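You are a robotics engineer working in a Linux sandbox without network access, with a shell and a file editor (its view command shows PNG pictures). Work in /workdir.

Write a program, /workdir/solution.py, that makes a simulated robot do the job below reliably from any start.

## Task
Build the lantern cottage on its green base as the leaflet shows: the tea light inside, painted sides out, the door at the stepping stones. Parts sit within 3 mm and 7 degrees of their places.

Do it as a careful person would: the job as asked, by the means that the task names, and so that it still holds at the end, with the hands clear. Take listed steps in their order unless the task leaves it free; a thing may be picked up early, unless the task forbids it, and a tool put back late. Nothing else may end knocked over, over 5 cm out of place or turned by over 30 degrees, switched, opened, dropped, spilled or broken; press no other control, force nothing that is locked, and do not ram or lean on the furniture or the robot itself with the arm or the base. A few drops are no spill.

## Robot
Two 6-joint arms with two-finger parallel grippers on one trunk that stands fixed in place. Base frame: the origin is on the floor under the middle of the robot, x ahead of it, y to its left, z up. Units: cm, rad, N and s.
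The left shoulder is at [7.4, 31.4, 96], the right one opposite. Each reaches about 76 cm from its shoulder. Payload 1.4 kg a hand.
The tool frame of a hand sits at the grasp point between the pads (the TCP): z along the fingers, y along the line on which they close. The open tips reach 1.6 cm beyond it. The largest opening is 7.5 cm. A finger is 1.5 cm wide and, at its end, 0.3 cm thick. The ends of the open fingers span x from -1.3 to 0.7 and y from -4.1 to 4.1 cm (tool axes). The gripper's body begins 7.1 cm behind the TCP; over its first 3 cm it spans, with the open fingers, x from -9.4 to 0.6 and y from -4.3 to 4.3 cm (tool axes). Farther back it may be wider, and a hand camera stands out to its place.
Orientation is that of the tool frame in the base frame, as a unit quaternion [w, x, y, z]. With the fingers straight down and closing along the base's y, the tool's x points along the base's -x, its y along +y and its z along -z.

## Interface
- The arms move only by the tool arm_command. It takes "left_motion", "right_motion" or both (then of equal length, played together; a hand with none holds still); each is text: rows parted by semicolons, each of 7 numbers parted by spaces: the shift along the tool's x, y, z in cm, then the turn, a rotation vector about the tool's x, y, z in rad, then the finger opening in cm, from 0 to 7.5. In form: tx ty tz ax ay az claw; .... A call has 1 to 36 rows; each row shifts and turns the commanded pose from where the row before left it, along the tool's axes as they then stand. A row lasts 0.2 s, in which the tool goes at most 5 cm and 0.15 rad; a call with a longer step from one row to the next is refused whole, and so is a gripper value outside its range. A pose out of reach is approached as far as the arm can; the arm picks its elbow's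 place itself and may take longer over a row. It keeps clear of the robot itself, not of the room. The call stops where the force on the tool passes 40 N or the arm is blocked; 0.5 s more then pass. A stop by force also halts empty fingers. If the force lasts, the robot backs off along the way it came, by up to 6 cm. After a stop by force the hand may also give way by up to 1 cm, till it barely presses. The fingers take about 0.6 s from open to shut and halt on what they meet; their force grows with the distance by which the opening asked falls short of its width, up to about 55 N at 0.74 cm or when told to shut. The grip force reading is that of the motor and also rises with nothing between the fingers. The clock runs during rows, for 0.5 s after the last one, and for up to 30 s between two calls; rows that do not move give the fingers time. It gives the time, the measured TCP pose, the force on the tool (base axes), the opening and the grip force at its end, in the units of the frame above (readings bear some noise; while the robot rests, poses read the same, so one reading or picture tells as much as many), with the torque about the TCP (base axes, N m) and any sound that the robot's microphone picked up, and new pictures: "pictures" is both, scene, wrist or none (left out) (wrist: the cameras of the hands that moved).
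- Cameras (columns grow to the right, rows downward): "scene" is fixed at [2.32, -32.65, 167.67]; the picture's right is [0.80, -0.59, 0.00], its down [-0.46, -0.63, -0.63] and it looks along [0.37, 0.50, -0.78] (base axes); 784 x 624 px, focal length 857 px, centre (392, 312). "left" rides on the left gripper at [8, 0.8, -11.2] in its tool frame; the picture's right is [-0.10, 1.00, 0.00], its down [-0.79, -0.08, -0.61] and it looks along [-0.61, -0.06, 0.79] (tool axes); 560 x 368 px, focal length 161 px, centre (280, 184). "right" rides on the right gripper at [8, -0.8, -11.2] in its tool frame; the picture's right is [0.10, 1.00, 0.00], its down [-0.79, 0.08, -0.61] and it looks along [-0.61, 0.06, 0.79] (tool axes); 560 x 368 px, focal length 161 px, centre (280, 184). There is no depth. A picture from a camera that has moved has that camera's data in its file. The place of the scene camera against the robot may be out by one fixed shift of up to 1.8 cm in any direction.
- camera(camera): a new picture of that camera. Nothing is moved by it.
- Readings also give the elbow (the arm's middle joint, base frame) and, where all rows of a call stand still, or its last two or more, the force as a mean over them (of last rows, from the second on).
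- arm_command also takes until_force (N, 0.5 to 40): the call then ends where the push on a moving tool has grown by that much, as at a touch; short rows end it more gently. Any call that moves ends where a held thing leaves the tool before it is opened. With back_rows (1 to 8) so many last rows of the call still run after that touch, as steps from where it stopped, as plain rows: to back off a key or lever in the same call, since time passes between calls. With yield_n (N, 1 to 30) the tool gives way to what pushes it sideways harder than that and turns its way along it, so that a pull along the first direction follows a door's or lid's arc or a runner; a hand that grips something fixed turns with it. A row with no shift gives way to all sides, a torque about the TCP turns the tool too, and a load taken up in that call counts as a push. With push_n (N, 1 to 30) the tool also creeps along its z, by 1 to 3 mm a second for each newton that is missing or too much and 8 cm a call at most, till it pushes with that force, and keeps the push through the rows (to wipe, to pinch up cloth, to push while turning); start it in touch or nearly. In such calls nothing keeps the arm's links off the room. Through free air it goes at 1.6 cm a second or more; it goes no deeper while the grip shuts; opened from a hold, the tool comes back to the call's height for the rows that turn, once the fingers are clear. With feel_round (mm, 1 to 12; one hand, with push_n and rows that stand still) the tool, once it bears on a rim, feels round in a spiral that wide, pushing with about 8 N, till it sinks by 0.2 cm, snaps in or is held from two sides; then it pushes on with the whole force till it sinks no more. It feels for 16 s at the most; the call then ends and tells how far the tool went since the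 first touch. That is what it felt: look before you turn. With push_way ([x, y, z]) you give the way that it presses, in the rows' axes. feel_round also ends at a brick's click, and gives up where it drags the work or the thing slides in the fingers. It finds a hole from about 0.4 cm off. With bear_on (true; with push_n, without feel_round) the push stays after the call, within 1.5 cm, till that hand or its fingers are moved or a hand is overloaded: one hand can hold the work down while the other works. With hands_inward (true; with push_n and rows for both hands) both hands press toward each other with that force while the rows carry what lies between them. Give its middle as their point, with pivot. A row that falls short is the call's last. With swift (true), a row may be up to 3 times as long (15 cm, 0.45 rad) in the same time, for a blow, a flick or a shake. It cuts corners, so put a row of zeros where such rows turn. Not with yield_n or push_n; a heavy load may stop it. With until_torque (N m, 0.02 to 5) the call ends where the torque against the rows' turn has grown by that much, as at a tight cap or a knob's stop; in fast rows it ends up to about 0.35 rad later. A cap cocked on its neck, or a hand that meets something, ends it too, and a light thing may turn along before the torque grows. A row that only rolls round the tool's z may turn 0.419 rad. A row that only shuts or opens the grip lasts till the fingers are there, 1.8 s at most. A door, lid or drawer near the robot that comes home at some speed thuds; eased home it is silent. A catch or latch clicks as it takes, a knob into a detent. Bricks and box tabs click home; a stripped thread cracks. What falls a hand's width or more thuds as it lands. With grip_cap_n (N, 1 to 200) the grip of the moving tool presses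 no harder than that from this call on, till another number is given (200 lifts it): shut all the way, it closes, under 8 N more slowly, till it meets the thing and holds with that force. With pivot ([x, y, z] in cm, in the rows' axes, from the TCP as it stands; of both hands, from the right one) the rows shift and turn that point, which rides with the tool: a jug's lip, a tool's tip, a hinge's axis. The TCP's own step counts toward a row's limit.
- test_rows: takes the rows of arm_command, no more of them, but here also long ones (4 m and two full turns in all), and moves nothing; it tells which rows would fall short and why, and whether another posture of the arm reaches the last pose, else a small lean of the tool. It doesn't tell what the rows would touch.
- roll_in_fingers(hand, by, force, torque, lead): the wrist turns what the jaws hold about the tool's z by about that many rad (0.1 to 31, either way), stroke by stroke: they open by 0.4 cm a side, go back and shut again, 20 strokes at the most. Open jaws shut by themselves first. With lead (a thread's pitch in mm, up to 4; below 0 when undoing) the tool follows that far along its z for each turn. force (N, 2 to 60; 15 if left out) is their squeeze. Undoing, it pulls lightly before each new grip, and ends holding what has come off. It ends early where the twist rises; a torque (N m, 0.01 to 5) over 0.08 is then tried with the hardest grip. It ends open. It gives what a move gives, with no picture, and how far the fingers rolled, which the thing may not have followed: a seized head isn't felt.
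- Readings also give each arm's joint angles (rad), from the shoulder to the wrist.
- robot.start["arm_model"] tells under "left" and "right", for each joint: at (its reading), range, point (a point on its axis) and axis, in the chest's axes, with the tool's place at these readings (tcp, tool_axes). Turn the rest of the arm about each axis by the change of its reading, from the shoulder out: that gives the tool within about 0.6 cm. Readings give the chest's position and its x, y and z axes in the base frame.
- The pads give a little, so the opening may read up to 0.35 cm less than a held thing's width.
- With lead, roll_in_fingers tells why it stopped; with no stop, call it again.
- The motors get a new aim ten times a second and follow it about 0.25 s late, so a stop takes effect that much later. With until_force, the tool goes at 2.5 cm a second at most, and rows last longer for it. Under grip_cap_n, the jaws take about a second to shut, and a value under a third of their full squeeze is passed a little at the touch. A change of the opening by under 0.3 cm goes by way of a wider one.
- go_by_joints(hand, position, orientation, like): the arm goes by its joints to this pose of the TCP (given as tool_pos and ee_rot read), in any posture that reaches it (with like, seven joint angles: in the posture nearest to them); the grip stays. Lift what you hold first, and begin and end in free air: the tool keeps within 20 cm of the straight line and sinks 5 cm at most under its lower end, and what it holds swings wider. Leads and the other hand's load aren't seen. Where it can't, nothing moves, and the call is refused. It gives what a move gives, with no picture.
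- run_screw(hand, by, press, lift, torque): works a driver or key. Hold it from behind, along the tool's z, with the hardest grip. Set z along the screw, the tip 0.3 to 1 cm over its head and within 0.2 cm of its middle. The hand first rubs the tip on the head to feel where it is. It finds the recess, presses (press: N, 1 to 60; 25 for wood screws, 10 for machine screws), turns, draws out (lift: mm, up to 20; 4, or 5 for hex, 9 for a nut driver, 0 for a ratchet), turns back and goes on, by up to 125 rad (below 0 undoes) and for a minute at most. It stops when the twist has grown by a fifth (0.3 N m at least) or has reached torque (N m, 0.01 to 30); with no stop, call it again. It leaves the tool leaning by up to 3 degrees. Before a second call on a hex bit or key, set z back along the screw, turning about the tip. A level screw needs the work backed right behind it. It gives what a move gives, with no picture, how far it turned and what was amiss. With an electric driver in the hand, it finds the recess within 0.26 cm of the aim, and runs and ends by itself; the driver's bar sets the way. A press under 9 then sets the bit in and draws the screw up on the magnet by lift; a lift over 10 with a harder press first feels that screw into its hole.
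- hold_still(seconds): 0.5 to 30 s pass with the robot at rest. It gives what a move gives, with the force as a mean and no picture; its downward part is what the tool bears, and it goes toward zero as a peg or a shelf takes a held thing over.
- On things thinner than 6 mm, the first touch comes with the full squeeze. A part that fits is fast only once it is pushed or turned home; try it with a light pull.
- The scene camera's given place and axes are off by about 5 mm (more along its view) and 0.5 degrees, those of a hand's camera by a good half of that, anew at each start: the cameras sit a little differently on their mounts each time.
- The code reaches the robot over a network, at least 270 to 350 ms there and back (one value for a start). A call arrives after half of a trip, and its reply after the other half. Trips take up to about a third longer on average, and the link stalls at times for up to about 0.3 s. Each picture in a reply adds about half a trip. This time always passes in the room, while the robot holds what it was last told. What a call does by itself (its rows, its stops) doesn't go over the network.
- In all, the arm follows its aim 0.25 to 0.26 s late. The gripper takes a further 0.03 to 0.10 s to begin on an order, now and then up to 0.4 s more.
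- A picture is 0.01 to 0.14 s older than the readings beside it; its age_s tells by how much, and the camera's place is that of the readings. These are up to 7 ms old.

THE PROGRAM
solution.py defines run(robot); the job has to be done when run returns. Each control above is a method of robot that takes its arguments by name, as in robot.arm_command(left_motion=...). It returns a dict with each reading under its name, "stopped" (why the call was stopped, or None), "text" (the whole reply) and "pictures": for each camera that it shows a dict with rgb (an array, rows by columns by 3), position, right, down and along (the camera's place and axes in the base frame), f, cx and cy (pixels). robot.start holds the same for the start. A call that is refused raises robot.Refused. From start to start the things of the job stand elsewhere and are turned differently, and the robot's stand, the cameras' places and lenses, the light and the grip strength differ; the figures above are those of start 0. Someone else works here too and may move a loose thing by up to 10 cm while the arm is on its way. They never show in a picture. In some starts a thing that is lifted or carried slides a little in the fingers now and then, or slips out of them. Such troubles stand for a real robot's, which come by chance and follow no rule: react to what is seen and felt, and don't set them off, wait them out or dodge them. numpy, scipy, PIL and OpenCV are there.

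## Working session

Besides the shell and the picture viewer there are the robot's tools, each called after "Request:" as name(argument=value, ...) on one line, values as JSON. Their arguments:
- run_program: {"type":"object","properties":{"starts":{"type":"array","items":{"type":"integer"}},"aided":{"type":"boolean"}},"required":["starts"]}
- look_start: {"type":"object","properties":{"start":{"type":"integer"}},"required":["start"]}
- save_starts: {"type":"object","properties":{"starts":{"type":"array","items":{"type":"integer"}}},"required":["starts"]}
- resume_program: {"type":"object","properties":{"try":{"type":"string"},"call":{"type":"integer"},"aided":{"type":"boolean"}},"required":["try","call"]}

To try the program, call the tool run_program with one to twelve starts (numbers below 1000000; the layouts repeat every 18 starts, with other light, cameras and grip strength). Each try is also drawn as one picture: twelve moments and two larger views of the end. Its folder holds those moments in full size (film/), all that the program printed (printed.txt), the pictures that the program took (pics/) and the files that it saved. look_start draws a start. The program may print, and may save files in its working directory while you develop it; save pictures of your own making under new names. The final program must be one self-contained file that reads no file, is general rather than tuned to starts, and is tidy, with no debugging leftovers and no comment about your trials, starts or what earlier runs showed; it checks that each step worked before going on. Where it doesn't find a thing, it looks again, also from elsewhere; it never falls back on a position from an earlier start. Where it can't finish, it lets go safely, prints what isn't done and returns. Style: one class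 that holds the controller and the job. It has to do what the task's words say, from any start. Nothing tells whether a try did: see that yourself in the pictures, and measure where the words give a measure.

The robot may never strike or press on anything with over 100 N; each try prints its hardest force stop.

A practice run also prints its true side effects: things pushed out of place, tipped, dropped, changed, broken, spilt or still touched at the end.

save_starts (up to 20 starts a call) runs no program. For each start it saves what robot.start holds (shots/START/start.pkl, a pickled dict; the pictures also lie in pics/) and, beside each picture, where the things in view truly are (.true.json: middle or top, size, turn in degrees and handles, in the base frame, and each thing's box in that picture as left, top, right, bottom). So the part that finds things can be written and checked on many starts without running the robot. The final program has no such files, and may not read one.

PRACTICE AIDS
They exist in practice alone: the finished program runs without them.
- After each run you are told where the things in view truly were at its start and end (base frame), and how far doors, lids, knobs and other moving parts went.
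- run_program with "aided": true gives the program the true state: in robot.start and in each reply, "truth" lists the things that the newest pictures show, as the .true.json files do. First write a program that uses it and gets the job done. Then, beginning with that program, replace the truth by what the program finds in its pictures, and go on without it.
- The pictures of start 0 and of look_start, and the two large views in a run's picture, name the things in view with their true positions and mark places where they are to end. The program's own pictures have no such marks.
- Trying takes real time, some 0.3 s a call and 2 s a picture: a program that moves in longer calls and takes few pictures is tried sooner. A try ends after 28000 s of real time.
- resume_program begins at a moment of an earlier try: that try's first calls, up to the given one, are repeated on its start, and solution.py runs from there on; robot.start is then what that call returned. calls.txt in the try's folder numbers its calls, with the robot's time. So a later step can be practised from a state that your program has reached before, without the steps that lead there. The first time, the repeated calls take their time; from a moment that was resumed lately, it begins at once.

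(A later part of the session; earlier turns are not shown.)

```bash
cd /workdir && cut -c1-330 runs/006_start7/printed.txt | head -150
```

```text
can read 479 /workdir/runs/006_start7 2
wall 1798051381.100058
   survey t 2.5 lag [ 0.01  0.01  0.   -0.15 -0.25  0.16] F [2.5, -2.1, 0.3] M [0.02, 0.06, 0.01] w 7.49 0.0  
  look 1  call 3 t 2.5 surprise [ 0.05 -0.04  0.38  2.3  -2.53 -4.05] err [ 0.05 -0.04  0.38  2.3  -2.53 -4.05] window wall 51 0.69
   survey t 6.7 lag [-0.03 -0.13  0.05  0.09 -0.15  0.06] F [1.2, 0.4, 1.6] M [-0.02, 0.03, -0.02] w 7.49 0.1  
  look 2  call 6 t 6.7 surprise [-0.1   0.07  0.31 -0.75 -2.29 -0.49] err [-0.1   0.07  0.31 -0.75 -2.29 -0.49] 
tea light plan left 2.5 goal 11 lean 0.0 give [0. 0. 0. 0. 0. 0.] grasp [0.  0.  2.7] [ 0.32  0.12 -0.94] 0.7s
   approach t 16.7 lag [ 0.05 -0.28 -0.13  0.03 -0.01  0.01] F [-0.1, 0.8, 0.6] M [0.03, -0.01, -0.02] w 6.99 0.1  
  look 3  call 9 t 16.7 surprise [-0.31 -0.38 -0.34  0.33 -0.55 -0.42] err [-0.26 -0.41 -0.04  0.82 -2.92 -4.64] 
   TRUTH [('cottage base', [49.2, 4.1, 76.1], 91.0, 0, [74.0, 78.3]), ('electric tea light', [34.4, -9.9, 75.8], -36.0, 0, [74.0, 77.7])]
   near t 19.5 lag [ 0.19 -0.06 -0.13 -0.23  0.18  0.23] F [-2.6, 3.3, 1.5] M [0.05, 0.0, 0.03] w 6.99 0.1  
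  look 4  call 11 t 19.5 surprise [-0.11 -0.07  0.08  0.04  0.26 -0.08] err [-0.36 -0.48  0.04  0.86 -2.66 -4.72] 
   at t 21.7 lag [ 0.16 -0.07 -0.16 -0.22 -0.1   0.02] F [-0.6, 1.1, 0.0] M [0.01, 0.0, 0.02] w 6.99 0.0  
  look 5  call 13 t 21.7 surprise [ 0.03  0.02 -0.05  0.05 -0.07 -0.01] err [-0.35 -0.46  0.    0.94 -2.71 -4.73] 
   off [-0.05  0.04  0.04 -0.03  0.21 -0.1 ]
   shut t 24.3 lag [ 0.06  0.06 -0.19 -0.02 -0.12  0.17] F [0.2, -1.3, 0.3] M [0.05, 0.02, 0.01] w 3.57 58.0  
  look 6 shut call 15 t 24.3 surprise [ 0.03 -0.01 -0.02 -0.06  0.09  0.1 ] err [-0.31 -0.47 -0.01  0.87 -2.63 -4.62] tea light 62 0.74
   in hand change [-0.08  0.04 -0.06  0.34  0.06 -0.19] sd [0.07 0.03 0.06 0.8  0.64 1.92]
   lift t 26.9 lag [ 0.16 -0.23  0.58 -0.52 -0.45  0.13] F [-0.4, 1.2, -0.8] M [0.0, 0.03, 0.01] w 3.57 57.9  
  look 7 lift call 17 t 26.9 surprise [ 0.01 -0.06 -0.03  0.03  0.06  0.11] err [-0.3  -0.52 -0.03  0.89 -2.62 -4.56] tea light 65 0.82
   in hand change [-0.13 -0.07 -0.   -1.29  0.35  0.21] nominal [-0.16 -0.12  0.01 -1.22  0.15  0.1 ]
   TRUTH [('cottage base', [49.2, 4.1, 76.1], 91.0, 0, [74.0, 78.3]), ('electric tea light', [34.2, -9.7, 77.6], -36.0, 1, [75.7, 79.5])]
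   hover t 31.4 lag [ 0.18 -0.03 -0.2  -0.16 -0.31  0.11] F [-1.1, -0.3, 0.3] M [0.0, 0.02, 0.0] w 3.57 58.2  
  look 8 hover call 19 t 31.4 surprise [ 0.13 -0.03  0.08  0.1  -0.21 -0.05] err [-0.07 -0.4   0.16  1.5  -3.02 -4.38] chimney 24 0.66 tea light 64 0.73
   rel [-0.11 -0.07  3.29 -0.03  0.83  0.06] in hand [-0.18 -0.07  0.   -1.44  0.92  0.33]
   TRUTH [('cottage base', [49.2, 4.1, 76.1], 91.0, 0, [74.0, 78.3]), ('electric tea light', [47.8, 2.1, 80.3], -50.0, 1, [78.4, 82.2])]
   z1.6 t 33.7 lag [-0.05  0.09 -0.39  0.14  0.07 -0.08] F [-0.1, 0.2, -0.4] M [-0.01, 0.02, 0.01] w 3.57 57.6  
  look 9  call 21 t 33.7 surprise [-0.03  0.04  0.01 -0.02 -0.03 -0.03] err [-0.11 -0.36  0.17  1.52 -3.09 -4.36] tea light 64 0.64
   rel [ 0.08 -0.03  1.99  0.01  0.02  0.23] in hand [-0.17 -0.07 -0.01 -1.39  1.14  0.49]
   z1.3 t 35.8 lag [-0.02  0.06 -0.39  0.11  0.31  0.03] F [-0.3, 0.3, -0.5] M [0.0, 0.01, 0.02] w 3.57 57.6  
  look 10  call 23 t 35.8 surprise [ 0.01 -0.02  0.01  0.1   0.11  0.03] err [-0.1  -0.38  0.17  1.62 -2.98 -4.33] chimney 31 0.69 tea light 61 0.69
   rel [-0.05 -0.    1.36  0.19 -0.28  0.09] in hand [-0.21 -0.09  0.05 -1.39  0.85  0.71]
   z1.1 t 37.7 lag [ 0.03  0.01 -0.36  0.17  0.54 -0.04] F [-0.6, -0.3, 0.4] M [0.03, 0.02, 0.04] w 3.57 57.6  
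  look 11  call 25 t 37.7 surprise [ 0.   -0.   -0.01  0.01 -0.09 -0.02] err [-0.1  -0.38  0.16  1.62 -3.08 -4.36] chimney 28 0.63 tea light 58 0.72
   rel [-0.07  0.01  1.05  0.09 -0.32  0.07] in hand [-0.22 -0.08  0.05 -1.5   0.79  0.67]
   down t 40.6 lag [ 0.12  0.02 -0.61 -0.03  0.31 -0.01] F [-1.1, 1.1, 2.6] M [0.04, 0.11, 0.02] w 3.57 57.9  
  look 12 down call 27 t 40.6 surprise [ 0.06  0.06  0.05 -0.08 -0.1   0.12] err [-0.05 -0.32  0.21  1.52 -3.14 -4.26] chimney 28 0.68 tea light 34 0.76
   rel [-0.09  0.06  0.13  1.23 -0.19 -0.01] in hand [-0.24 -0.03  0.07 -0.25  0.43  0.61]
   TRUTH [('cottage base', [49.2, 4.1, 76.1], 91.0, 0, [74.0, 78.3]), ('electric tea light', [48.0, 2.1, 77.1], -50.0, 1, [75.2, 79.0])]
   relax t 42.7 lag [-0.04  0.   -0.08  0.01  0.09  0.01] F [-0.5, 1.0, 0.2] M [-0.01, 0.0, -0.02] w 3.57 57.9  
   open t 44.0 lag [-0.03  0.01 -0.07  0.01  0.09  0.01] F [0.5, 0.6, 0.1] M [0.02, 0.0, 0.01] w 5.24 0.0  
  look 13 left call 31 t 46.3 surprise [ 0.09  0.16 -0.04 -0.06 -0.31  0.17] err [-0.01 -0.22  0.12  1.49 -3.35 -4.2 ] chimney 24 0.66
   placed [-0.04  0.06  0.06  0.51 -0.04 -0.03]
   TRUTH [('cottage base', [49.2, 4.1, 76.1], 91.0, 0, [74.0, 78.3]), ('electric tea light', [48.0, 2.1, 77.0], -50.0, 0, [75.2, 78.9])]
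window gable plan right 0.7 goal 0 lean 0.0 give [0. 0. 0. 0. 0. 0.] grasp [0.  0.  7.2] [-0.64  0.   -0.77] 0.1s
   approach t 59.4 lag [ 0.06  0.16 -0.19  0.3  -0.13  0.58] F [-4.4, -0.1, 1.1] M [-0.04, -0.01, 0.03] w 4.48 0.1  
  look 14  call 34 t 59.4 surprise [-0.1  -0.08 -0.14 -0.71 -0.53 -0.18] err [-0.19 -0.05  0.11 -1.46 -2.65 -0.48] 
   TRUTH [('cottage base', [49.2, 4.1, 76.1], 91.0, 0, [74.0, 78.3]), ('window gable', [54.8, -16.4, 80.0], -100.0, 0, [74.7, 85.3])]
   near t 62.4 lag [-0.02  0.17 -0.26  0.1   0.42 -0.  ] F [-3.7, -0.9, 0.4] M [0.0, -0.02, 0.01] w 4.48 0.1  
  look 15  call 36 t 62.4 surprise [ 0.05 -0.01  0.05 -0.1  -0.06 -0.09] err [-0.14 -0.07  0.16 -1.45 -2.75 -0.6 ] 
   at t 64.4 lag [-0.1   0.16 -0.13  0.24  0.28 -0.07] F [-1.6, 0.1, 0.5] M [-0.01, -0.02, 0.0] w 4.48 0.1  
  look 16  call 38 t 64.4 surprise [-0.02  0.02 -0.06 -0.01  0.11  0.07] err [-0.15 -0.05  0.1  -1.45 -2.65 -0.53] roof 21 0.70
   off [ 0.09 -0.06  0.17 -0.49  0.19  0.02]
   shut t 66.7 lag [-0.11  0.15 -0.15  0.13  0.24 -0.17] F [-1.2, 0.3, 0.1] M [0.02, -0.02, 0.02] w 1.18 57.8  
  look 17 shut call 40 t 66.7 surprise [-0.01  0.   -0.02  0.    0.02 -0.1 ] err [-0.16 -0.05  0.09 -1.45 -2.65 -0.63] window gable 84 0.87 door stand 16 0.65
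   in hand change [ 0.11  0.08 -0.01 -0.26 -0.39 -0.66] sd [0.1  0.05 0.04 0.24 0.49 0.52]
   lift t 69.6 lag [ 0.32  0.15  0.97  0.58 -1.08 -0.2 ] F [0.0, 0.0, -3.3] M [0.05, -0.08, 0.02] w 1.18 58.4  
  look 18 lift call 42 t 69.6 surprise [ 0.15 -0.03 -0.2   0.    0.51  0.1 ] err [-0.01 -0.08 -0.09 -1.42 -2.16 -0.45] window gable 97 0.88
   in hand change [ 0.    0.07  0.   -0.38  0.05 -0.86] nominal [ 0.02  0.06  0.19  0.    0.24 -1.16]
   TRUTH [('cottage base', [49.2, 4.1, 76.1], 91.0, 0, [74.0, 78.3]), ('window gable', [54.3, -16.4, 81.2], -100.0, 2, [75.9, 86.6])]
   hover t 76.1 lag [ 0.06  0.14  0.14  0.63 -0.06  0.24] F [1.0, 1.2, -1.0] M [-0.01, 0.03, 0.02] w 1.18 57.6  
  look 19 hover call 44 t 76.1 surprise [-0.22  0.44  0.13 -0.59 -0.37  0.19] err [-0.17  0.41  0.08 -0.7  -2.7  -0.43] window gable 97 0.89
   rel [-0.1  -0.23  2.99  0.33 -1.11  0.14] in hand [-0.02  0.06 -0.   -0.33  0.15 -0.67]
   TRUTH [('cottage base', [49.2, 4.1, 76.1], 91.0, 0, [74.0, 78.3]), ('window gable', [43.3, 2.2, 83.4], -89.0, 1, [78.0, 88.8])]
   z1.6 t 78.4 lag [ 0.22  0.03  0.16  0.98 -0.06  0.02] F [-1.3, 0.7, -0.6] M [0.0, 0.02, -0.02] w 1.18 58.3  
  look 20  call 46 t 78.4 surprise [ 0.01 -0.01  0.07  0.12  0.25  0.02] err [-0.16  0.38  0.14 -0.59 -2.45 -0.41] window gable 96 0.88
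   rel [ 0.15 -0.26  1.5  -0.33 -0.91  0.13] in hand [-0.01  0.06 -0.   -0.33  0.09 -0.58]
   z1.3 t 80.2 lag [ 0.22  0.05  0.25  1.03 -0.27  0.1 ] F [2.8, 2.8, -0.8] M [0.01, 0.04, 0.05] w 1.18 58.2  
  look 21  call 48 t 80.2 surprise [ 0.05 -0.05 -0.06  0.02 -0.04  0.01] err [-0.11  0.33  0.08 -0.59 -2.5  -0.42] window gable 95 0.88
   rel [ 0.08  0.02  1.16 -0.22 -0.05  0.02] in hand [-0.01  0.05 -0.   -0.37  0.07 -0.53]
   z1.1 t 82.2 lag [ 0.11  0.14  0.28  0.98 -0.39  0.04] F [-0.1, 1.0, -0.5] M [0.02, 0.0, 0.01] w 1.18 58.2  
  look 22  call 50 t 82.2 surprise [-0.01  0.04  0.06 -0.03  0.03 -0.05] err [-0.13  0.38  0.15 -0.63 -2.46 -0.48] window gable 93 0.89
   rel [ 0.06  0.08  1.12 -0.13  0.09  0.01] in hand [-0.01  0.06 -0.   -0.34  0.14 -0.56]
   down t 85.3 lag [ 0.08  0.15  0.03  0.71 -0.38  0.09] F [-0.3, -0.4, 1.6] M [-0.13, 0.02, -0.01] w 1.18 57.8  
  look 23 down call 52 t 85.3 surprise [ 0.04 -0.04  0.04 -0.05 -0.03 -0.13] err [-0.08  0.32  0.18 -0.66 -2.48 -0.61] window gable 77 0.88
   rel [ 0.13  0.11  0.08  0.22 -0.19 -0.26] in hand [ 0.08  0.08 -0.01 -0.17 -0.27 -0.63]
   TRUTH [('cottage base', [49.2, 4.1, 76.1], 91.0, 0, [74.0, 78.3]), ('window gable', [43.6, 2.0, 80.5], -89.0, 0, [75.2, 85.8])]
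   relax t 87.2 lag [ 0.02 -0.02  0.01 -0.01 -0.   -0.02] F [-0.8, -0.1, 0.7] M [0.0, 0.02, 0.02] w 1.18 57.7  
   open t 88.5 lag [ 0.03 -0.04 -0.   -0.01 -0.   -0.02] F [-0.7, -1.1, 0.7] M [0.04, 0.02, 0.03] w 2.66 0.1  
  look 24 left call 56 t 90.8 surprise [-0.01  0.06  0.04 -0.08  0.07 -0.05] err [-0.15  0.4   0.16 -0.8  -2.47 -0.49] 
   placed [ 0.11  0.1   0.11  0.1  -0.23 -0.11]
   TRUTH [('cottage base', [49.2, 4.1, 76.1], 91.0, 0, [74.0, 78.3]), ('window gable', [43.6, 2.0, 80.5], -89.0, 0, [75.2, 85.8])]
window wall plan right 4.8 goal 1 lean 0.0 give [0. 0. 0. 0. 0. 0.] grasp [-1.2  0.   4.9] [-0.5   0.   -0.87] 0.1s
   approach t 96.1 lag [-0.04 -0.2  -0.44  0.67  0.53 -0.52] F [-1.8, 0.2, 0.7] M [0.0, 0.01, -0.04] w 4.45 0.1  
  look 25  call 58 t 96.1 surprise [-0.01  0.11 -0.    0.09 -0.56  0.2 ] err [-0.14  0.19  0.12 -1.16 -3.12 -0.25] door gable 28 0.65
   TRUTH [('cottage base', [49.2, 4.1, 76.1], 91.0, 0, [74.0, 78.3]), ('cottage wall', [44.7, 23.1, 77.7], -89.0, 0, [74.7, 80.8]), ('cottage wall', [47.8, -15.2, 77.7], -100.0, 0, [74.7, 80.8])]
   near t 99.1 lag [-0.1   0.02 -0.39  0.13  0.63 -0.37] F [-0.6, -0.8, 0.5] M [0.0, 0.05, 0.03] w 4.45 0.0  
  look 26  call 60 t 99.1 surprise [ 0.18 -0.16  0.04 -0.    0.31 -0.19] err [ 0.05  0.02  0.15 -1.14 -2.73 -0.5 ] door gable 18 0.64
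   at t 101.2 lag [-0.23  0.03 -0.42  0.13  0.39 -0.09] F [-0.1, 0.3, 0.1] M [-0.02, 0.05, 0.0] w 4.45 0.0  
  look 27  call 62 t 101.2 surprise [-0.    0.1   0.01  0.   -0.19 -0.01] err [ 0.06  0.1   0.17 -1.14 -2.87 -0.54] door gable 14 0.65
   off [-0.09 -0.08  0.01  0.06 -0.01  0.14]
   shut t 103.5 lag [-0.11 -0.05 -0.34 -0.14  0.31 -0.03] F [-1.0, 0.1, 0.6] M [-0.01, -0.04, 0.02] w 1.14 58.5  
  look 28 shut call 64 t 103.5 surprise [ 0.01 -0.03 -0.01 -0.07  0.18  0.03] err [ 0.08  0.07  0.16 -1.21 -2.66 -0.49] window wall 70 0.89 door gable 16 0.64
   in hand change [ 0.07  0.17  0.16  0.49  0.16 -0.48] sd [0.04 0.05 0.06 0.28 0.38 0.7 ]
   lift t 106.2 lag [ 0.28 -0.02  0.54  0.28 -0.88 -0.02] F [-2.4, -1.0, -1.7] M [0.0, -0.02, 0.03] w 1.14 58.0  
  look 29 lift call 66 t 106.2 surprise [ 0.21 -0.1  -0.02  0.08  0.07  0.36] err [ 0.24 -0.01  0.13 -1.09 -2.7  -0.06] window wall 79 0.84 door gable 21 0.69
   in hand change [ 0.08  0.23  0.14  0.44 -0.09 -1.64] nominal [ 0.17  0.16  0.1   0.46 -0.1  -1.49]
   TRUTH [('cottage base', [49.2, 4.1, 76.1], 91.0, 0, [74.0, 78.3]), ('cottage wall', [44.7, 23.1, 77.7], -89.0, 0, [74.7, 80.8]), ('cottage wall', [47.4, -15.2, 79.4], -100.0, 1, [76.3, 82.5])]
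   hover t 115.6 lag [ 0.03  0.21 -0.1   0.34  0.08 -0.07] F [1.2, 1.5, -0.7] M [-0.01, 0.04, 0.02] w 1.14 58.2  
  look 30 hover call 68 t 115.6 surprise [ 0.13  0.21  0.09 -0.04 -0.06  0.47] err [-0.01  0.34  0.26  0.17 -1.99 -0.17] window wall 57 0.89
   rel [-1.65  0.04  3.15  0.5  -0.23  1.  ] in hand [ 0.12  0.2   0.09  0.55 -0.46 -1.26]
   TRUTH [('cottage base', [49.2, 4.1, 76.1], 91.0, 0, [74.0, 78.3]), ('cottage wall', [44.7, 23.1, 77.7], -89.0, 0, [74.7, 80.8]), ('cottage wall', [49.7, 5.9, 81.3], -177.0, 0, [78.2, 84.4])]
   z1.6 t 118.2 lag [ 0.09  0.24  0.64  0.62 -1.05 -0.37] F [1.4, 0.6, -1.3] M [-0.05, 0.04, 0.01] w 1.14 58.7  
  look 31  call 70 t 118.2 surprise [-0.03 -0.01  0.    0.01 -0.06 -0.11] err [-0.02  0.32  0.26  0.21 -2.04 -0.26] window wall 16 0.77
   rel [ 0.21  0.34  0.99  0.43 -0.97 -0.33] in hand [ 0.12  0.21  0.09  0.35 -0.43 -1.37]
   z1.3 t 120.2 lag [ 0.15  0.29  0.59  0.75 -1.09 -0.25] F [1.8, 2.3, 0.2] M [0.01, 0.02, 0.01] w 1.14 58.2  
  look 32  call 72 t 120.2 surprise [-0.06  0.03 -0.04  0.03 -0.05 -0.01] err [-0.08  0.35  0.22  0.25 -2.07 -0.28] window wall 23 0.89
   rel [0.07 0.   1.3  0.91 0.09 1.01] in hand [ 0.08  0.2   0.07  1.17 -0.37 -0.22]
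   z1.1 t 122.2 lag [ 0.26  0.26  0.73  0.79 -0.91 -0.32] F [-2.9, -2.9, -0.9] M [0.03, -0.02, -0.02] w 1.14 58.0  
  look 33  call 74 t 122.2 surprise [-0.06  0.15  0.07  0.02 -0.08  0.19] err [-0.13  0.49  0.3   0.28 -2.14 -0.1 ] window wall 20 0.88
   rel [ 0.14 -0.17  1.04  0.44  0.35  1.25] in hand [ 0.07  0.18  0.09  1.59 -0.29  0.81]
   down t 125.6 lag [ 0.3   0.09 -0.37  0.86 -0.46 -0.7 ] F [0.0, -0.4, 1.4] M [0.0, 0.14, 0.01] w 1.14 58.6  
  look 34 down call 76 t 125.6 surprise [-0.07  0.08  0.03  0.02 -0.09  0.23] err [-0.19  0.54  0.32  0.3  -2.21  0.1 ] window wall 20 0.88
   rel [ 0.06 -0.23  0.91  0.13  0.54  0.84] in hand [ 0.07  0.18  0.09  1.66 -0.28  1.04]
   TRUTH [('cottage base', [49.2, 4.1, 76.1], 91.0, 0, [74.0, 78.3]), ('cottage wall', [44.7, 23.1, 77.7], -89.0, 0, [74.7, 80.8]), ('cottage wall', [47.9, 6.1, 79.1], -179.0, 1, [76.0, 82.2])]
   spiral t 133.7 lag [-0.11 -0.18 -0.45 -0.09  0.15 -0.23] F [2.0, 2.8, 1.1] M [-0.02, 0.13, 0.02] w 1.14 58.2  
  look 35 spiral call 78 t 133.7 surprise [ 0.09 -0.13 -0.02  0.06  0.03 -0.22] err [-0.08  0.4   0.29  0.36 -2.15 -0.19] window wall 34 0.75
   rel [-0.5  -0.37  0.94 -0.03  1.03 -0.13] in hand [ 0.08  0.26  0.08  2.51 -0.35  0.73]
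   TRUTH [('cottage base', [49.2, 4.1, 76.1], 91.0, 0, [74.0, 78.3]), ('cottage wall', [44.7, 23.1, 77.7], -89.0, 0, [74.7, 80.8]), ('cottage wall', [48.4, 6.3, 79.1], 180.0, 3, [76.0, 82.3])]
   relax t 135.7 lag [ 0.1   0.12 -0.    0.13 -0.25 -0.02] F [2.0, 2.1, 0.3] M [0.02, 0.11, -0.02] w 1.14 58.2  
   open t 137.0 lag [ 0.06  0.09 -0.02  0.24 -0.14  0.01] F [1.0, 0.6, 0.3] M [-0.02, 0.0, -0.01] w 2.74 0.0  
  look 36 left call 82 t 139.3 surprise [ 0.06 -0.11 -0.04 -0.08 -0.04 -0.06] err [-0.05  0.32  0.24  0.27 -2.15 -0.19] window wall 41 0.33
   placed [-0.36 -0.19  0.85 -2.12  1.06  0.08]
   TRUTH [('cottage base', [49.2, 4.1, 76.1], 91.0, 0, [74.0, 78.3]), ('cottage wall', [44.7, 23.1, 77.7], -89.0, 0, [74.7, 80.8]), ('cottage wall', [48.0, 5.8, 78.2], -180.0, 0, [75.2, 81.3])]
door wall plan left 2.3 goal 0 lean 0.0 give [0. 0. 0. 0. 0. 0.] grasp [0.  0.  4.9] [ 0.34  0.   -0.94] 0.1s
   approach t 154.7 lag [ 0.06 -0.21 -0.1  -0.18 -0.26 -0.27] F [-0.7, 0.7, 1.3] M [0.02, 0.04, 0.03] w 4.45 0.0  
  look 37  call 85 t 154.7 surprise [ 0.18  0.02 -0.18 -0.16 -1.11  0.87] err [ 0.23 -0.06  0.08  0.9  -4.42 -3.69] base 68 0.67 leaflet 97 0.55 window gable 20 0.66 window wall 43 0.53
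   TRUTH [('cottage base', [49.2, 4.1, 76.1], 91.0, 0, [74.0, 78.3]), ('cottage wall', [44.7, 23.1, 77.7], -89.0, 0, [74.7, 80.8]), ('cottage wall', [48.0, 5.8, 78.2], -180.0, 0, [75.2, 81.3])]
   near t 157.7 lag [-0.18 -0.15 -0.24  0.04  0.3   0.06] F [-0.2, -0.3, 0.2] M [0.03, 0.01, -0.01] w 4.45 0.0  
  look 38  call 87 t 157.7 surprise [ 0.03 -0.06  0.03  0.12  0.15 -0.08] err [ 0.25 -0.13  0.1   0.9  -4.28 -3.8 ] base 58 0.69 leaflet 86 0.49 window gable 11 0.49 window wall 27 0.57 door wall 71 0.70
   at t 159.8 lag [-0.11 -0.11 -0.14  0.03  0.37 -0.07] F [0.4, -0.1, 0.2] M [0.02, 0.04, -0.02] w 4.45 0.1  
  look 39  call 89 t 159.8 surprise [ 0.04  0.    0.    0.18  0.2  -0.18] err [ 0.29 -0.14  0.11  1.07 -4.07 -4.  ] base 57 0.68 leaflet 81 0.49 window gable 10 0.48 window wall 21 0.65
   off [ 0.01 -0.03  0.09  0.26  0.18 -0.07]
   shut t 162.1 lag [-0.15 -0.1  -0.11 -0.04  0.43 -0.17] F [-0.6, -0.6, 0.2] M [0.01, -0.03, 0.01] w 1.14 57.8  
  look 40 shut call 91 t 162.1 surprise [-0.   -0.02 -0.    0.11 -0.2   0.01] err [ 0.28 -0.15  0.11  1.17 -4.29 -3.96] base 66 0.56 leaflet 87 0.52 door wall 44 0.74
   in hand change [-0.07 -0.12  0.05 -1.46  0.05 -0.77] sd [0.06 0.06 0.05 0.51 0.32 0.72]
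   lift t 164.9 lag [ 0.21 -0.11  0.53  0.08 -0.65 -0.29] F [0.0, 0.1, -0.9] M [-0.01, -0.02, -0.01] w 1.14 58.4  
  look 41 lift call 93 t 164.9 surprise [-0.01 -0.03 -0.1   0.16 -0.15 -0.09] err [ 0.26 -0.16  0.01  1.14 -4.42 -4.02] base 82 0.58 leaflet 99 0.53 window gable 11 0.62 window wall 11 0.47 door wall 63 0.85
   in hand change [-0.11 -0.14  0.08 -1.81  0.18 -1.06] nominal [-0.12 -0.09  0.17 -1.54  0.01 -1.04]
   TRUTH [('cottage base', [49.2, 4.1, 76.1], 91.0, 0, [74.0, 78.3]), ('cottage wall', [44.4, 23.0, 79.5], -89.0, 1, [76.5, 82.6]), ('cottage wall', [48.0, 5.8, 78.2], -180.0, 0, [75.2, 81.3])]
wall 1798051670.0509186
Traceback (most recent call last):
  File "solution.py", line 923, in run
    b.job('door wall', sides[[int(b.things['window wall'].pose[0, 3] < 0)]], 'base', (0, -1.5, 3))
    ~~~~~^^^^^^^^^^^^^^^^^^^^^^^^^^^^^^^^^^^^^^^^^^^^^^^^^^^^^^^^^^^^^^^^^^^^^^^^^^^^^^^^^^^^^^^^^
  File "solution.py", line 889, in job
```

View /workdir/runs/006_start10/film.png

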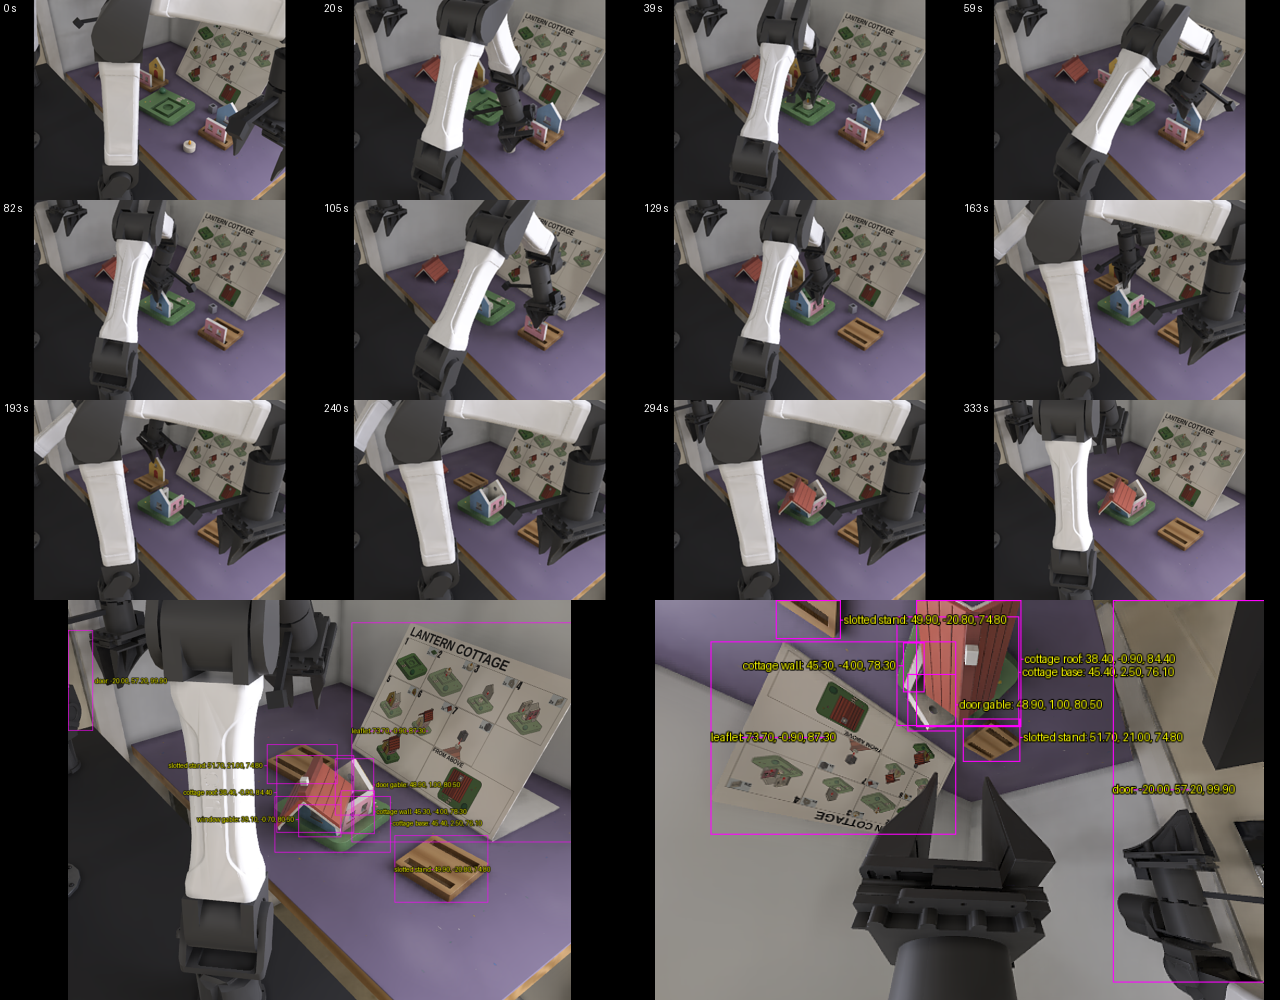

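```bash
cd /workdir && grep -v TRUTH runs/006_start10/printed.txt | cut -c1-250 | grep -E "wall 1|plan|rel|placed|lift t|down t|in hand ch|spiral|hover" | head -170
```

```text
wall 1798051384.134694
tea light plan right 2.5 goal 6 lean 0.0 give [0. 0. 0. 0. 0. 0.] grasp [0.  0.  2.7] [-0.32  0.12 -0.94] 1.0s
   in hand change [ 0.01  0.2   0.02 -0.59 -0.28  0.  ] sd [0.09 0.04 0.07 0.76 0.63 1.93]
   lift t 26.6 lag [ 0.28  0.14  0.35 -0.15 -0.3  -0.2 ] F [-0.2, 0.1, -0.8] M [-0.02, -0.02, -0.01] w 3.6 50.8  
   in hand change [ 0.11  0.22  0.08  0.03 -0.99  0.16] nominal [-0.03  0.01  0.22  0.04 -0.87  0.  ]
   hover t 32.2 lag [ 0.05  0.19 -0.22 -0.35  0.07  0.35] F [-0.7, -1.4, -0.6] M [0.01, 0.01, 0.0] w 3.6 51.0  
  look 8 hover call 19 t 32.2 surprise [ 0.16 -0.14 -0.15 -0.38 -0.07 -0.07] err [ 0.12 -0.14 -0.15 -0.87 -0.71  0.87] tea light 59 0.85 window wall 53 0.45
   rel [ 0.16  0.31  3.09  0.66 -0.26 -0.45] in hand [ 0.19  0.21  0.1   0.58 -1.34  0.16]
   rel [ 0.04  0.14  2.03 -0.25 -0.62 -0.16] in hand [ 0.24  0.2   0.15 -0.01 -1.84  0.02]
  look 10  call 23 t 36.7 surprise [-0.01 -0.03 -0.01  0.09  0.08 -0.04] err [ 0.15 -0.19 -0.14 -0.96 -0.63  0.81] chimney 42 0.68 tea light 57 0.73 window wall 18 0.27
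   rel [ 0.04  0.07  1.23 -0.58 -0.37 -0.14] in hand [ 0.28  0.18  0.18 -0.33 -2.19  0.02]
  look 11  call 25 t 38.5 surprise [-0.01  0.01 -0.01  0.09  0.03  0.08] err [ 0.13 -0.18 -0.15 -0.88 -0.61  0.89] chimney 42 0.69 tea light 55 0.72 window wall 14 0.31
   rel [ 0.09 -0.07  1.11 -0.05 -0.22  0.22] in hand [ 0.31  0.17  0.21 -0.09 -2.16  0.04]
   down t 41.3 lag [ 0.05  0.12 -0.65 -0.01  0.03 -0.15] F [-0.4, -0.2, 2.8] M [-0.02, 0.05, 0.0] w 3.6 50.4  
   rel [ 0.13 -0.11  0.2   0.88  1.49  0.32] in hand [ 0.36  0.18  0.21  0.57 -0.99  0.1 ]
   relax t 43.4 lag [-0.02  0.02 -0.04 -0.01 -0.01  0.04] F [1.4, 0.7, 2.0] M [0.03, 0.01, 0.0] w 3.6 51.2  
   placed [ 0.06 -0.1   0.17  0.23  0.64  0.28]
window gable plan right 0.7 goal 0 lean 0.0 give [0. 0. 0. 5. 0. 0.] grasp [0.  0.  7.2] [-0.34  0.   -0.94] 0.1s
   in hand change [ 0.02  0.06  0.03  0.32 -0.22 -0.33] sd [0.1  0.06 0.05 0.32 0.67 0.57]
   lift t 63.1 lag [ 0.45  0.18  0.86  0.29 -1.2  -0.11] F [0.1, 0.3, -2.2] M [0.0, -0.01, -0.02] w 1.15 50.9  
   in hand change [-0.06  0.07  0.    0.3   0.11 -0.46] nominal [ 0.07  0.07  0.1   0.45 -0.06 -0.28]
   hover t 69.8 lag [ 0.25 -0.2  -0.11 -0.01 -0.32 -0.13] F [-2.8, -1.9, -1.0] M [0.05, -0.02, -0.02] w 1.15 51.0  
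  look 19 hover call 43 t 69.8 surprise [-0.16  0.03 -0.07 -0.28 -0.19  0.11] err [ 0.14  0.07 -0.21 -0.63 -1.3   1.28] window gable 80 0.90
   rel [-0.26 -0.39  3.06 -0.21 -0.1   0.82] in hand [-0.07  0.06  0.02  0.27  0.25 -0.39]
   rel [-0.18 -0.25  1.85 -0.25 -0.05  0.33] in hand [-0.06  0.06  0.03  0.23  0.23 -0.41]
   rel [ 0.08  0.02  1.16 -0.08  0.05 -0.03] in hand [-0.06  0.04  0.03  0.2   0.26 -0.28]
   rel [ 0.08  0.02  1.1  -0.08  0.06 -0.06] in hand [-0.06  0.05  0.03  0.19  0.26 -0.31]
   down t 78.6 lag [ 0.16 -0.06 -0.36  0.03 -0.2  -0.13] F [0.5, 1.2, 0.6] M [-0.14, 0.02, 0.06] w 1.15 51.3  
   rel [ 0.09  0.08  0.12  0.09 -0.2  -0.18] in hand [-0.02  0.05  0.03  0.19  0.01 -0.28]
   relax t 80.3 lag [ 0.03 -0.01 -0.02 -0.07 -0.08 -0.13] F [2.4, 0.2, 0.5] M [-0.03, 0.01, 0.01] w 1.15 51.1  
   placed [ 0.08  0.07  0.12  0.2  -0.13 -0.11]
window wall plan right 0.5 goal 0 lean 0.0 give [0. 0. 0. 0. 0. 0.] grasp [0.  0.  4.9] [ 0.34  0.   -0.94] 0.1s
   in hand change [ 0.06  0.02 -0.05  0.02 -0.01  0.16] sd [0.11 0.08 0.07 0.5  0.43 1.02]
   lift t 105.0 lag [ 0.3  -0.09  0.46  0.02 -0.75  0.2 ] F [-1.0, -0.6, -0.8] M [0.02, -0.02, -0.03] w 1.15 50.9  
   in hand change [ 0.06  0.06 -0.08  0.03 -0.16  1.1 ] nominal [-0.03  0.09 -0.06 -0.26 -0.56  1.16]
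   hover t 112.0 lag [ 0.14  0.32 -0.01  0.27 -0.17  0.59] F [2.5, 1.5, -0.3] M [-0.04, -0.01, -0.02] w 1.15 51.4  
  look 30 hover call 68 t 112.0 surprise [ 0.02  0.12 -0.04 -0.16 -0.11  0.23] err [ 0.11 -0.01 -0.15 -1.06 -0.62  1.15] window wall 51 0.65
   rel [ 1.32 -0.29  2.89 -0.67  0.52 -1.59] in hand [ 0.11 -0.04 -0.17 -0.24  0.23 -0.06]
   rel [ 0.07 -0.36  1.16 -0.48  0.54 -1.23] in hand [ 0.14 -0.08 -0.26 -0.48  0.66 -0.67]
   rel [ 0.1  -0.05  1.23  0.15 -0.08  0.41] in hand [ 0.19  0.01 -0.3   0.01  0.69 -0.02]
   rel [0.11 0.04 1.18 0.64 0.08 0.03] in hand [ 0.21  0.03 -0.34  0.48  0.88 -0.5 ]
   down t 121.2 lag [-0.18  0.06 -0.38 -0.08  0.37  0.42] F [-0.1, -0.6, 1.2] M [0.0, 0.04, 0.01] w 1.15 50.9  
   rel [ 0.15  0.23  0.41  0.3  -0.37  0.37] in hand [ 0.21  0.06 -0.39  0.29  0.95 -0.14]
   spiral t 129.1 lag [-0.24  0.16  0.11  0.27  0.29  0.48] F [1.8, 1.0, -0.6] M [0.0, -0.04, -0.04] w 1.15 50.7  
  look 35 spiral call 78 t 129.1 surprise [-0.02  0.01 -0.05 -0.2   0.04  0.05] err [ 0.22 -0.19 -0.15 -1.12 -0.68  1.22] 
   rel [ 0.06  0.1  -0.33 -0.22  0.    0.31] in hand [ 0.12  0.08 -0.59  0.29  1.08 -0.18]
   relax t 131.1 lag [-0.03  0.06  0.04  0.18  0.02  0.06] F [-0.6, -1.1, 0.4] M [0.0, 0.0, -0.02] w 1.15 50.9  
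   placed [ 0.12  0.02 -0.09 -0.38 -0.02  0.38]
door wall plan left 1.0 goal 0 lean 0.0 give [0. 0. 0. 0. 0. 0.] grasp [0.  0.  4.9] [-0.17  0.   -0.98] 0.1s
   in hand change [ 0.05  0.11  0.04  0.79 -0.49  0.53] sd [0.11 0.09 0.08 0.47 0.52 1.24]
   lift t 155.8 lag [ 0.33  0.07  0.57 -0.08 -0.93 -0.01] F [-0.8, 0.0, -0.9] M [-0.03, -0.02, -0.01] w 1.12 51.5  
   in hand change [ 0.13  0.14  0.07  1.13 -0.85  0.19] nominal [ 0.02  0.03 -0.07  0.64 -0.55  0.32]
   hover t 162.9 lag [ 0.15 -0.08 -0.16  0.07 -0.14 -0.13] F [-4.5, 3.1, 0.0] M [-0.06, 0.03, 0.01] w 1.12 51.0  
  look 42 hover call 95 t 162.9 surprise [ 0.2   0.35 -0.14  0.33 -0.09  0.22] err [ 0.14  0.36 -0.2   0.75  0.21 -0.47] door wall 55 0.80
   rel [-1.66 -0.46  3.02 -0.67  0.27  0.41] in hand [ 0.11  0.13  0.07  0.72 -0.58  0.07]
   rel [ 0.05 -0.28  1.19 -1.07 -0.21 -0.43] in hand [ 0.13  0.1   0.1   0.25 -0.43 -0.29]
   rel [ 0.07 -0.03  1.26 -0.35  0.06 -0.12] in hand [ 0.14  0.1   0.11  0.23 -0.43 -0.32]
  look 45  call 101 t 169.2 surprise [-0.08 -0.07 -0.02  0.1   0.02 -0.03] err [ 0.09  0.33 -0.27  1.05  0.18 -0.6 ] door wall 15 0.84
   rel [ 0.05  0.15  1.2   0.07  0.16 -0.2 ] in hand [ 0.14  0.1   0.13  0.17 -0.39 -0.35]
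   down t 172.1 lag [-0.02  0.09 -0.66  0.03  0.24  0.27] F [0.4, -0.8, 3.7] M [-0.03, 0.13, 0.0] w 1.12 51.4  
  look 46 down call 103 t 172.1 surprise [-0.05 -0.06  0.08 -0.2  -0.09 -0.19] err [ 0.06  0.29 -0.19  0.83  0.08 -0.79] door wall 12 0.83
   rel [-0.08  0.29  0.89  0.79  0.49 -0.29] in hand [ 0.15  0.1   0.13  0.17 -0.42 -0.34]
   spiral t 180.0 lag [-0.21  0.16 -0.72  0.28  0.38 -0.05] F [1.7, -1.5, 4.7] M [0.03, 0.14, 0.02] w 1.12 51.6  
  look 47 spiral call 105 t 180.0 surprise [-0.03 -0.03 -0.04 -0.06  0.06 -0.04] err [ 0.05  0.27 -0.25  0.81  0.17 -0.78] door wall 14 0.84
   rel [-0.23  0.43  0.88  1.19  0.37  0.22] in hand [ 0.15  0.1   0.12  0.3  -0.54 -0.14]
   relax t 182.3 lag [ 0.04 -0.05 -0.02 -0.01 -0.21  0.1 ] F [-0.7, 1.0, -0.7] M [-0.05, -0.01, 0.03] w 1.12 50.8  
   placed [-0.16  0.32  0.72  2.86  0.42 -0.25]
door gable plan left 5.0 goal 0 lean -3.0 give [0. 0. 0. 5. 0. 0.] grasp [0.  0.  7.2] [-0.34  0.   -0.94] 0.1s
   in hand change [ 0.06  0.    0.18 -0.27  0.09 -0.43] sd [0.11 0.09 0.06 0.36 0.69 1.04]
   lift t 202.3 lag [ 0.3   0.06  0.97  0.01 -0.9  -0.01] F [4.5, -1.9, -1.3] M [0.03, -0.01, -0.01] w 1.15 50.7  
   in hand change [ 0.09  0.02  0.17 -0.25 -0.13 -0.77] nominal [ 0.14  0.03  0.38 -0.07  0.07 -0.98]
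   hover t 216.4 lag [ 0.05 -0.14  0.25 -0.08 -0.65  0.1 ] F [0.7, -1.2, -0.7] M [-0.01, 0.02, 0.0] w 1.15 51.5  
  look 54 hover call 122 t 216.4 surprise [ 0.1  -0.07 -0.18  1.04  0.13  0.01] err [ 0.2   0.1  -0.34  1.66  0.01 -0.62] base 239 0.69 door gable 67 0.64 door wall 172 0.61
   rel [ 0.29 -1.56  2.51 -2.62 -1.29  0.74] in hand [ 0.03 -0.02  0.11 -0.43 -0.19  0.03]
  look 55  call 124 t 219.0 surprise [ 0.05  0.12  0.01 -0.3   0.13  0.03] err [ 0.25  0.23 -0.32  1.36  0.12 -0.58] base 282 0.66 door gable 69 0.59 door wall 179 0.57
   rel [ 0.43 -0.19  0.84 -2.77 -0.41  0.41] in hand [ 0.01 -0.05  0.09 -0.64 -0.17  0.22]
  look 56  call 126 t 221.1 surprise [ 0.09  0.12  0.02 -0.46  0.22  0.01] err [ 0.33  0.33 -0.3   0.93  0.31 -0.58] base 280 0.67 door gable 67 0.61 door wall 181 0.61
   rel [ 0.19 -0.14  1.03 -2.55  0.15  0.1 ] in hand [ 0.03 -0.06  0.08 -0.72 -0.26  0.31]
  look 57  call 128 t 223.0 surprise [ 0.02  0.1  -0.14 -0.12  0.31 -0.01] err [ 0.33  0.4  -0.45  0.92  0.57 -0.59] base 280 0.68 door gable 53 0.63 door wall 198 0.62
   rel [-0.04 -0.15  1.09 -2.91 -0.02 -0.06] in hand [ 0.04 -0.06  0.08 -0.7  -0.36  0.42]
   down t 226.2 lag [-0.37 -0.32  0.35 -0.6   0.   -0.27] F [4.4, -2.2, 0.0] M [0.07, 0.09, 0.0] w 1.15 50.7  
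  look 58 down call 130 t 226.2 surprise [ 0.09 -0.08 -0.13  0.12  0.34 -0.05] err [ 0.42  0.3  -0.54  1.06  0.83 -0.63] base 289 0.63 window gable 154 0.69 door gable 38 0.57 door wall 168 0.66
   rel [-0.15 -0.1   0.18 -2.54  0.14  0.94] in hand [-0.01 -0.02  0.05 -0.22 -0.32  1.16]
   relax t 228.2 lag [-0.09 -0.21  0.17 -0.23  0.09 -0.27] F [-2.9, 1.5, -0.3] M [0.01, 0.05, 0.07] w 1.15 50.9  
   placed [ 0.06 -0.2   0.2  -1.12 -0.28  0.77]
roof plan left 44.9 goal 0 lean 0.0 give [0. 0. 0. 0. 0. 0.] grasp [0.   1.5  7.95] [-0.   -0.17 -0.98] 0.0s
   in hand change [ 0.1  -0.    0.03  0.07 -0.46 -0.01] sd [0.01 0.02 0.03 0.22 0.11 0.13]
   lift t 249.0 lag [-0.11  0.12  0.89  0.18 -0.05  0.09] F [-3.2, -1.1, -1.7] M [0.01, -0.02, 0.01] w 1.37 51.1  
   in hand change [ 0.11  0.01  0.02  0.11 -0.47 -0.08] nominal [ 0.02  0.04  0.06  0.49 -0.46 -0.1 ]
   hover t 261.8 lag [ 0.92 -0.27 -0.8   1.04 -2.15 -5.34] F [2.1, -3.3, 0.3] M [-0.01, 0.11, 0.03] w 1.37 50.9  
  look 65 hover call 147 t 261.8 surprise [-0.14  0.01 -0.32  0.28  0.14 -0.12] err [-0.    0.07 -0.54  1.37  0.36 -0.78] roof 273 0.82
   rel [0.59 1.24 3.91 2.01 1.11 5.86] in hand [ 0.09 -0.02  0.   -0.14  0.31  0.36]
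   rel [0.46 1.1  2.72 1.9  0.82 6.  ] in hand [ 0.1  -0.02  0.01 -0.17  0.27  0.41]
   rel [0.46 1.1  2.72 1.91 0.84 5.95] in hand [ 0.09 -0.03  0.01 -0.18  0.31  0.36]
   rel [0.46 1.12 2.37 1.9  0.34 5.66] in hand [ 0.09 -0.02  0.01 -0.15  0.29  0.41]
   down t 269.8 lag [  3.62  -0.77  -6.18   3.5   -6.68 -22.78] F [0.7, 0.6, -2.1] M [-0.01, 0.02, 0.01] w 1.37 51.6  
   rel [0.29 0.98 2.08 1.03 0.09 5.42] in hand [ 0.1  -0.02 -0.   -0.15  0.19  0.42]
   spiral t 277.5 lag [  3.6   -0.71  -5.77   3.13  -6.89 -22.72] F [0.6, -0.7, -1.6] M [-0.03, 0.0, -0.01] w 1.37 50.8  
  look 70 spiral call 157 t 277.5 surprise [-0.09 -0.1  -0.06 -0.01 -0.01 -0.19] err [ 0.1   0.07 -0.4   1.26  0.12 -0.79] roof 272 0.82
   rel [ 0.18  1.1   1.61  1.27 -0.21  5.14] in hand [ 0.09 -0.02  0.   -0.09  0.23  0.45]
   relax t 281.6 lag [  2.9    0.15  -6.41   3.49  -6.14 -22.31] F [-3.0, 3.6, -4.6] M [-0.04, 0.03, -0.03] w 1.37 51.6  
  look 71 left call 161 t 284.4 surprise [ 0.2  -0.11  0.17 -0.26 -0.06  0.45] err [ 0.34  0.01 -0.19  0.91  0.13 -0.26] roof 250 0.19 window wall 12 0.08
   placed [ 0.69  4.96  7.93  7.75  4.11 28.63]
chimney plan right 0.9 goal 1 lean 0.0 give [0. 0. 0. 0. 0. 0.] grasp [0.  0.  2.4] [-0.64  0.   -0.77] 0.1s
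  look 72  call 165 t 301.6 surprise [-0.07 -0.27  0.14  0.13  0.22  0.54] err [ 0.07 -0.34  0.03 -0.91 -0.16  1.29] window wall 132 0.07 door gable 232 0.53
  look 73  call 167 t 304.5 surprise [-0.11  0.26  0.03 -0.05 -0.54  0.34] err [-0.05 -0.1   0.07 -0.96 -0.66  1.6 ] window stand 263 0.67 window wall 138 0.09 door gable 164 0.40
   in hand change [-0.15 -0.08 -0.01 -0.31 -0.06 -1.49] sd [0.11 0.04 0.04 1.07 0.85 1.68]
   lift t 311.1 lag [ 0.28  0.07  0.48 -0.03 -0.5  -0.2 ] F [0.3, -0.2, -1.2] M [0.03, 0.03, 0.01] w 2.23 51.1  
   in hand change [-0.03 -0.06  0.02 -0.74  0.08 -0.82] nominal [ 0.27  0.01 -0.03 -0.59 -0.06  0.09]
   hover t 317.9 lag [ 0.08  0.21 -0.42 -0.27  0.13 -0.06] F [-1.6, -2.4, -1.3] M [0.03, 0.01, 0.02] w 2.23 50.7  
  look 77 hover call 175 t 317.9 surprise [ 0.19 -0.06  0.17 -0.4   0.13  0.12] err [ 0.25 -0.05  0.   -1.17 -0.76  0.96] base 92 0.32 roof 418 0.09 chimney 46 0.75 window gable 51 0.02
   rel [0.26 0.36 3.79 0.51 0.1  0.85] in hand [-0.01 -0.06  0.05 -0.36  0.3  -0.64]
  look 78  call 177 t 320.2 surprise [ 0.15 -0.14 -0.07  0.09  0.22  0.19] err [ 0.4  -0.19 -0.08 -1.08 -0.55  1.16] base 110 0.32 roof 407 0.08 chimney 40 0.76 window gable 72 0.03 window wall 10 0.05
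   rel [ 0.05  0.35  2.26  0.02 -0.29  0.76] in hand [-0.   -0.06  0.05 -0.1   0.39 -0.54]
  look 79  call 179 t 322.0 surprise [ 0.08 -0.2  -0.09  0.24  0.08  0.25] err [ 0.49 -0.41 -0.18 -0.82 -0.46  1.41] base 121 0.30 roof 401 0.09 chimney 46 0.75 window gable 82 0.03 window wall 10 0.09
   rel [ 0.08  0.2   1.4  -0.38 -0.22  0.27] in hand [-0.01 -0.05  0.05 -0.01  0.49 -0.54]
  look 80  call 181 t 323.7 surprise [ 0.05 -0.17 -0.01  0.3  -0.16  0.04] err [ 0.52 -0.54 -0.17 -0.57 -0.64  1.39] base 115 0.31 roof 409 0.10 chimney 47 0.74 window gable 86 0.02 window wall 12 0.11
   rel [ 0.06  0.14  1.43 -0.23  0.53  0.24] in hand [ 0.   -0.06  0.06 -0.29  0.58 -0.6 ]
   down t 326.6 lag [ 0.05  0.06 -0.12 -0.05 -0.13 -0.3 ] F [0.0, 0.5, 0.3] M [-0.01, 0.01, -0.02] w 2.23 51.0  
  look 81 down call 183 t 326.6 surprise [ 0.08 -0.03  0.11  0.1   0.33  0.19] err [ 0.6  -0.57 -0.08 -0.48 -0.29  1.6 ] base 127 0.28 roof 396 0.11 chimney 47 0.76 window gable 101 0.01 window wall 11 0.12 door wall 12 0.02
   rel [-0.05  0.04  0.24 -0.31  0.26  0.25] in hand [ 0.01 -0.05  0.06 -0.25  0.56 -0.68]
   relax t 328.6 lag [-0.03  0.13  0.    0.15 -0.05  0.2 ] F [2.0, 1.5, 0.6] M [-0.01, 0.02, 0.02] w 2.23 50.9  
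  look 82 left call 187 t 332.1 surprise [-0.01 -0.02 -0.03  0.14 -0.09  0.17] err [ 0.46 -0.42 -0.14 -0.58 -0.66  1.49] base 129 0.32 roof 328 0.12 chimney 66 0.09 window gable 86 0.02 window wall 11 0.22
   placed [ 0.02  0.24  0.18 -1.53  0.13 -0.05]
wall 1798051966.128326
```

```bash
cd /workdir && cat > dev/mont.py <<'E'
import sys,cv2,numpy as np
out=sys.argv[1];cols=int(sys.argv[2]);sc=float(sys.argv[3]);ims=[]
box=None
fs=sys.argv[4:]
if fs[0].startswith('box='): box=list(map(int,fs[0][4:].split(',')));fs=fs[1:]
for f in fs:
    a=cv2.imread(f)
    if box: a=a[box[1]:box[3],box[0]:box[2]]
    a=cv2.resize(a,None,fx=sc,fy=sc,interpolation=cv2.INTER_CUBIC if sc>1 else cv2.INTER_AREA);cv2.putText(a,f.split('/')[-1],(5,18),0,.6,(0,255,255),2);ims.append(a)
h=max(a.shape[0] for a in ims);w=max(a.shape[1] for a in ims)
ims=[np.pad(a,((0,h-a.shape[0]),(0,w-a.shape[1]),(0,0))) for a in ims]
while len(ims)%cols: ims.append(ims[0]*0)
cv2.imwrite(out,np.vstack([np.hstack(ims[i:i+cols]) for i in range(0,len(ims),cols)]))
E
cd runs/006_start7; python ../../dev/mont.py ../../tmp/a.png 3 1 box=290,80,830,560 look011.jpg look016.jpg look022.jpg look023.jpg look030.jpg look033.jpg
```

```text
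(no output)
```

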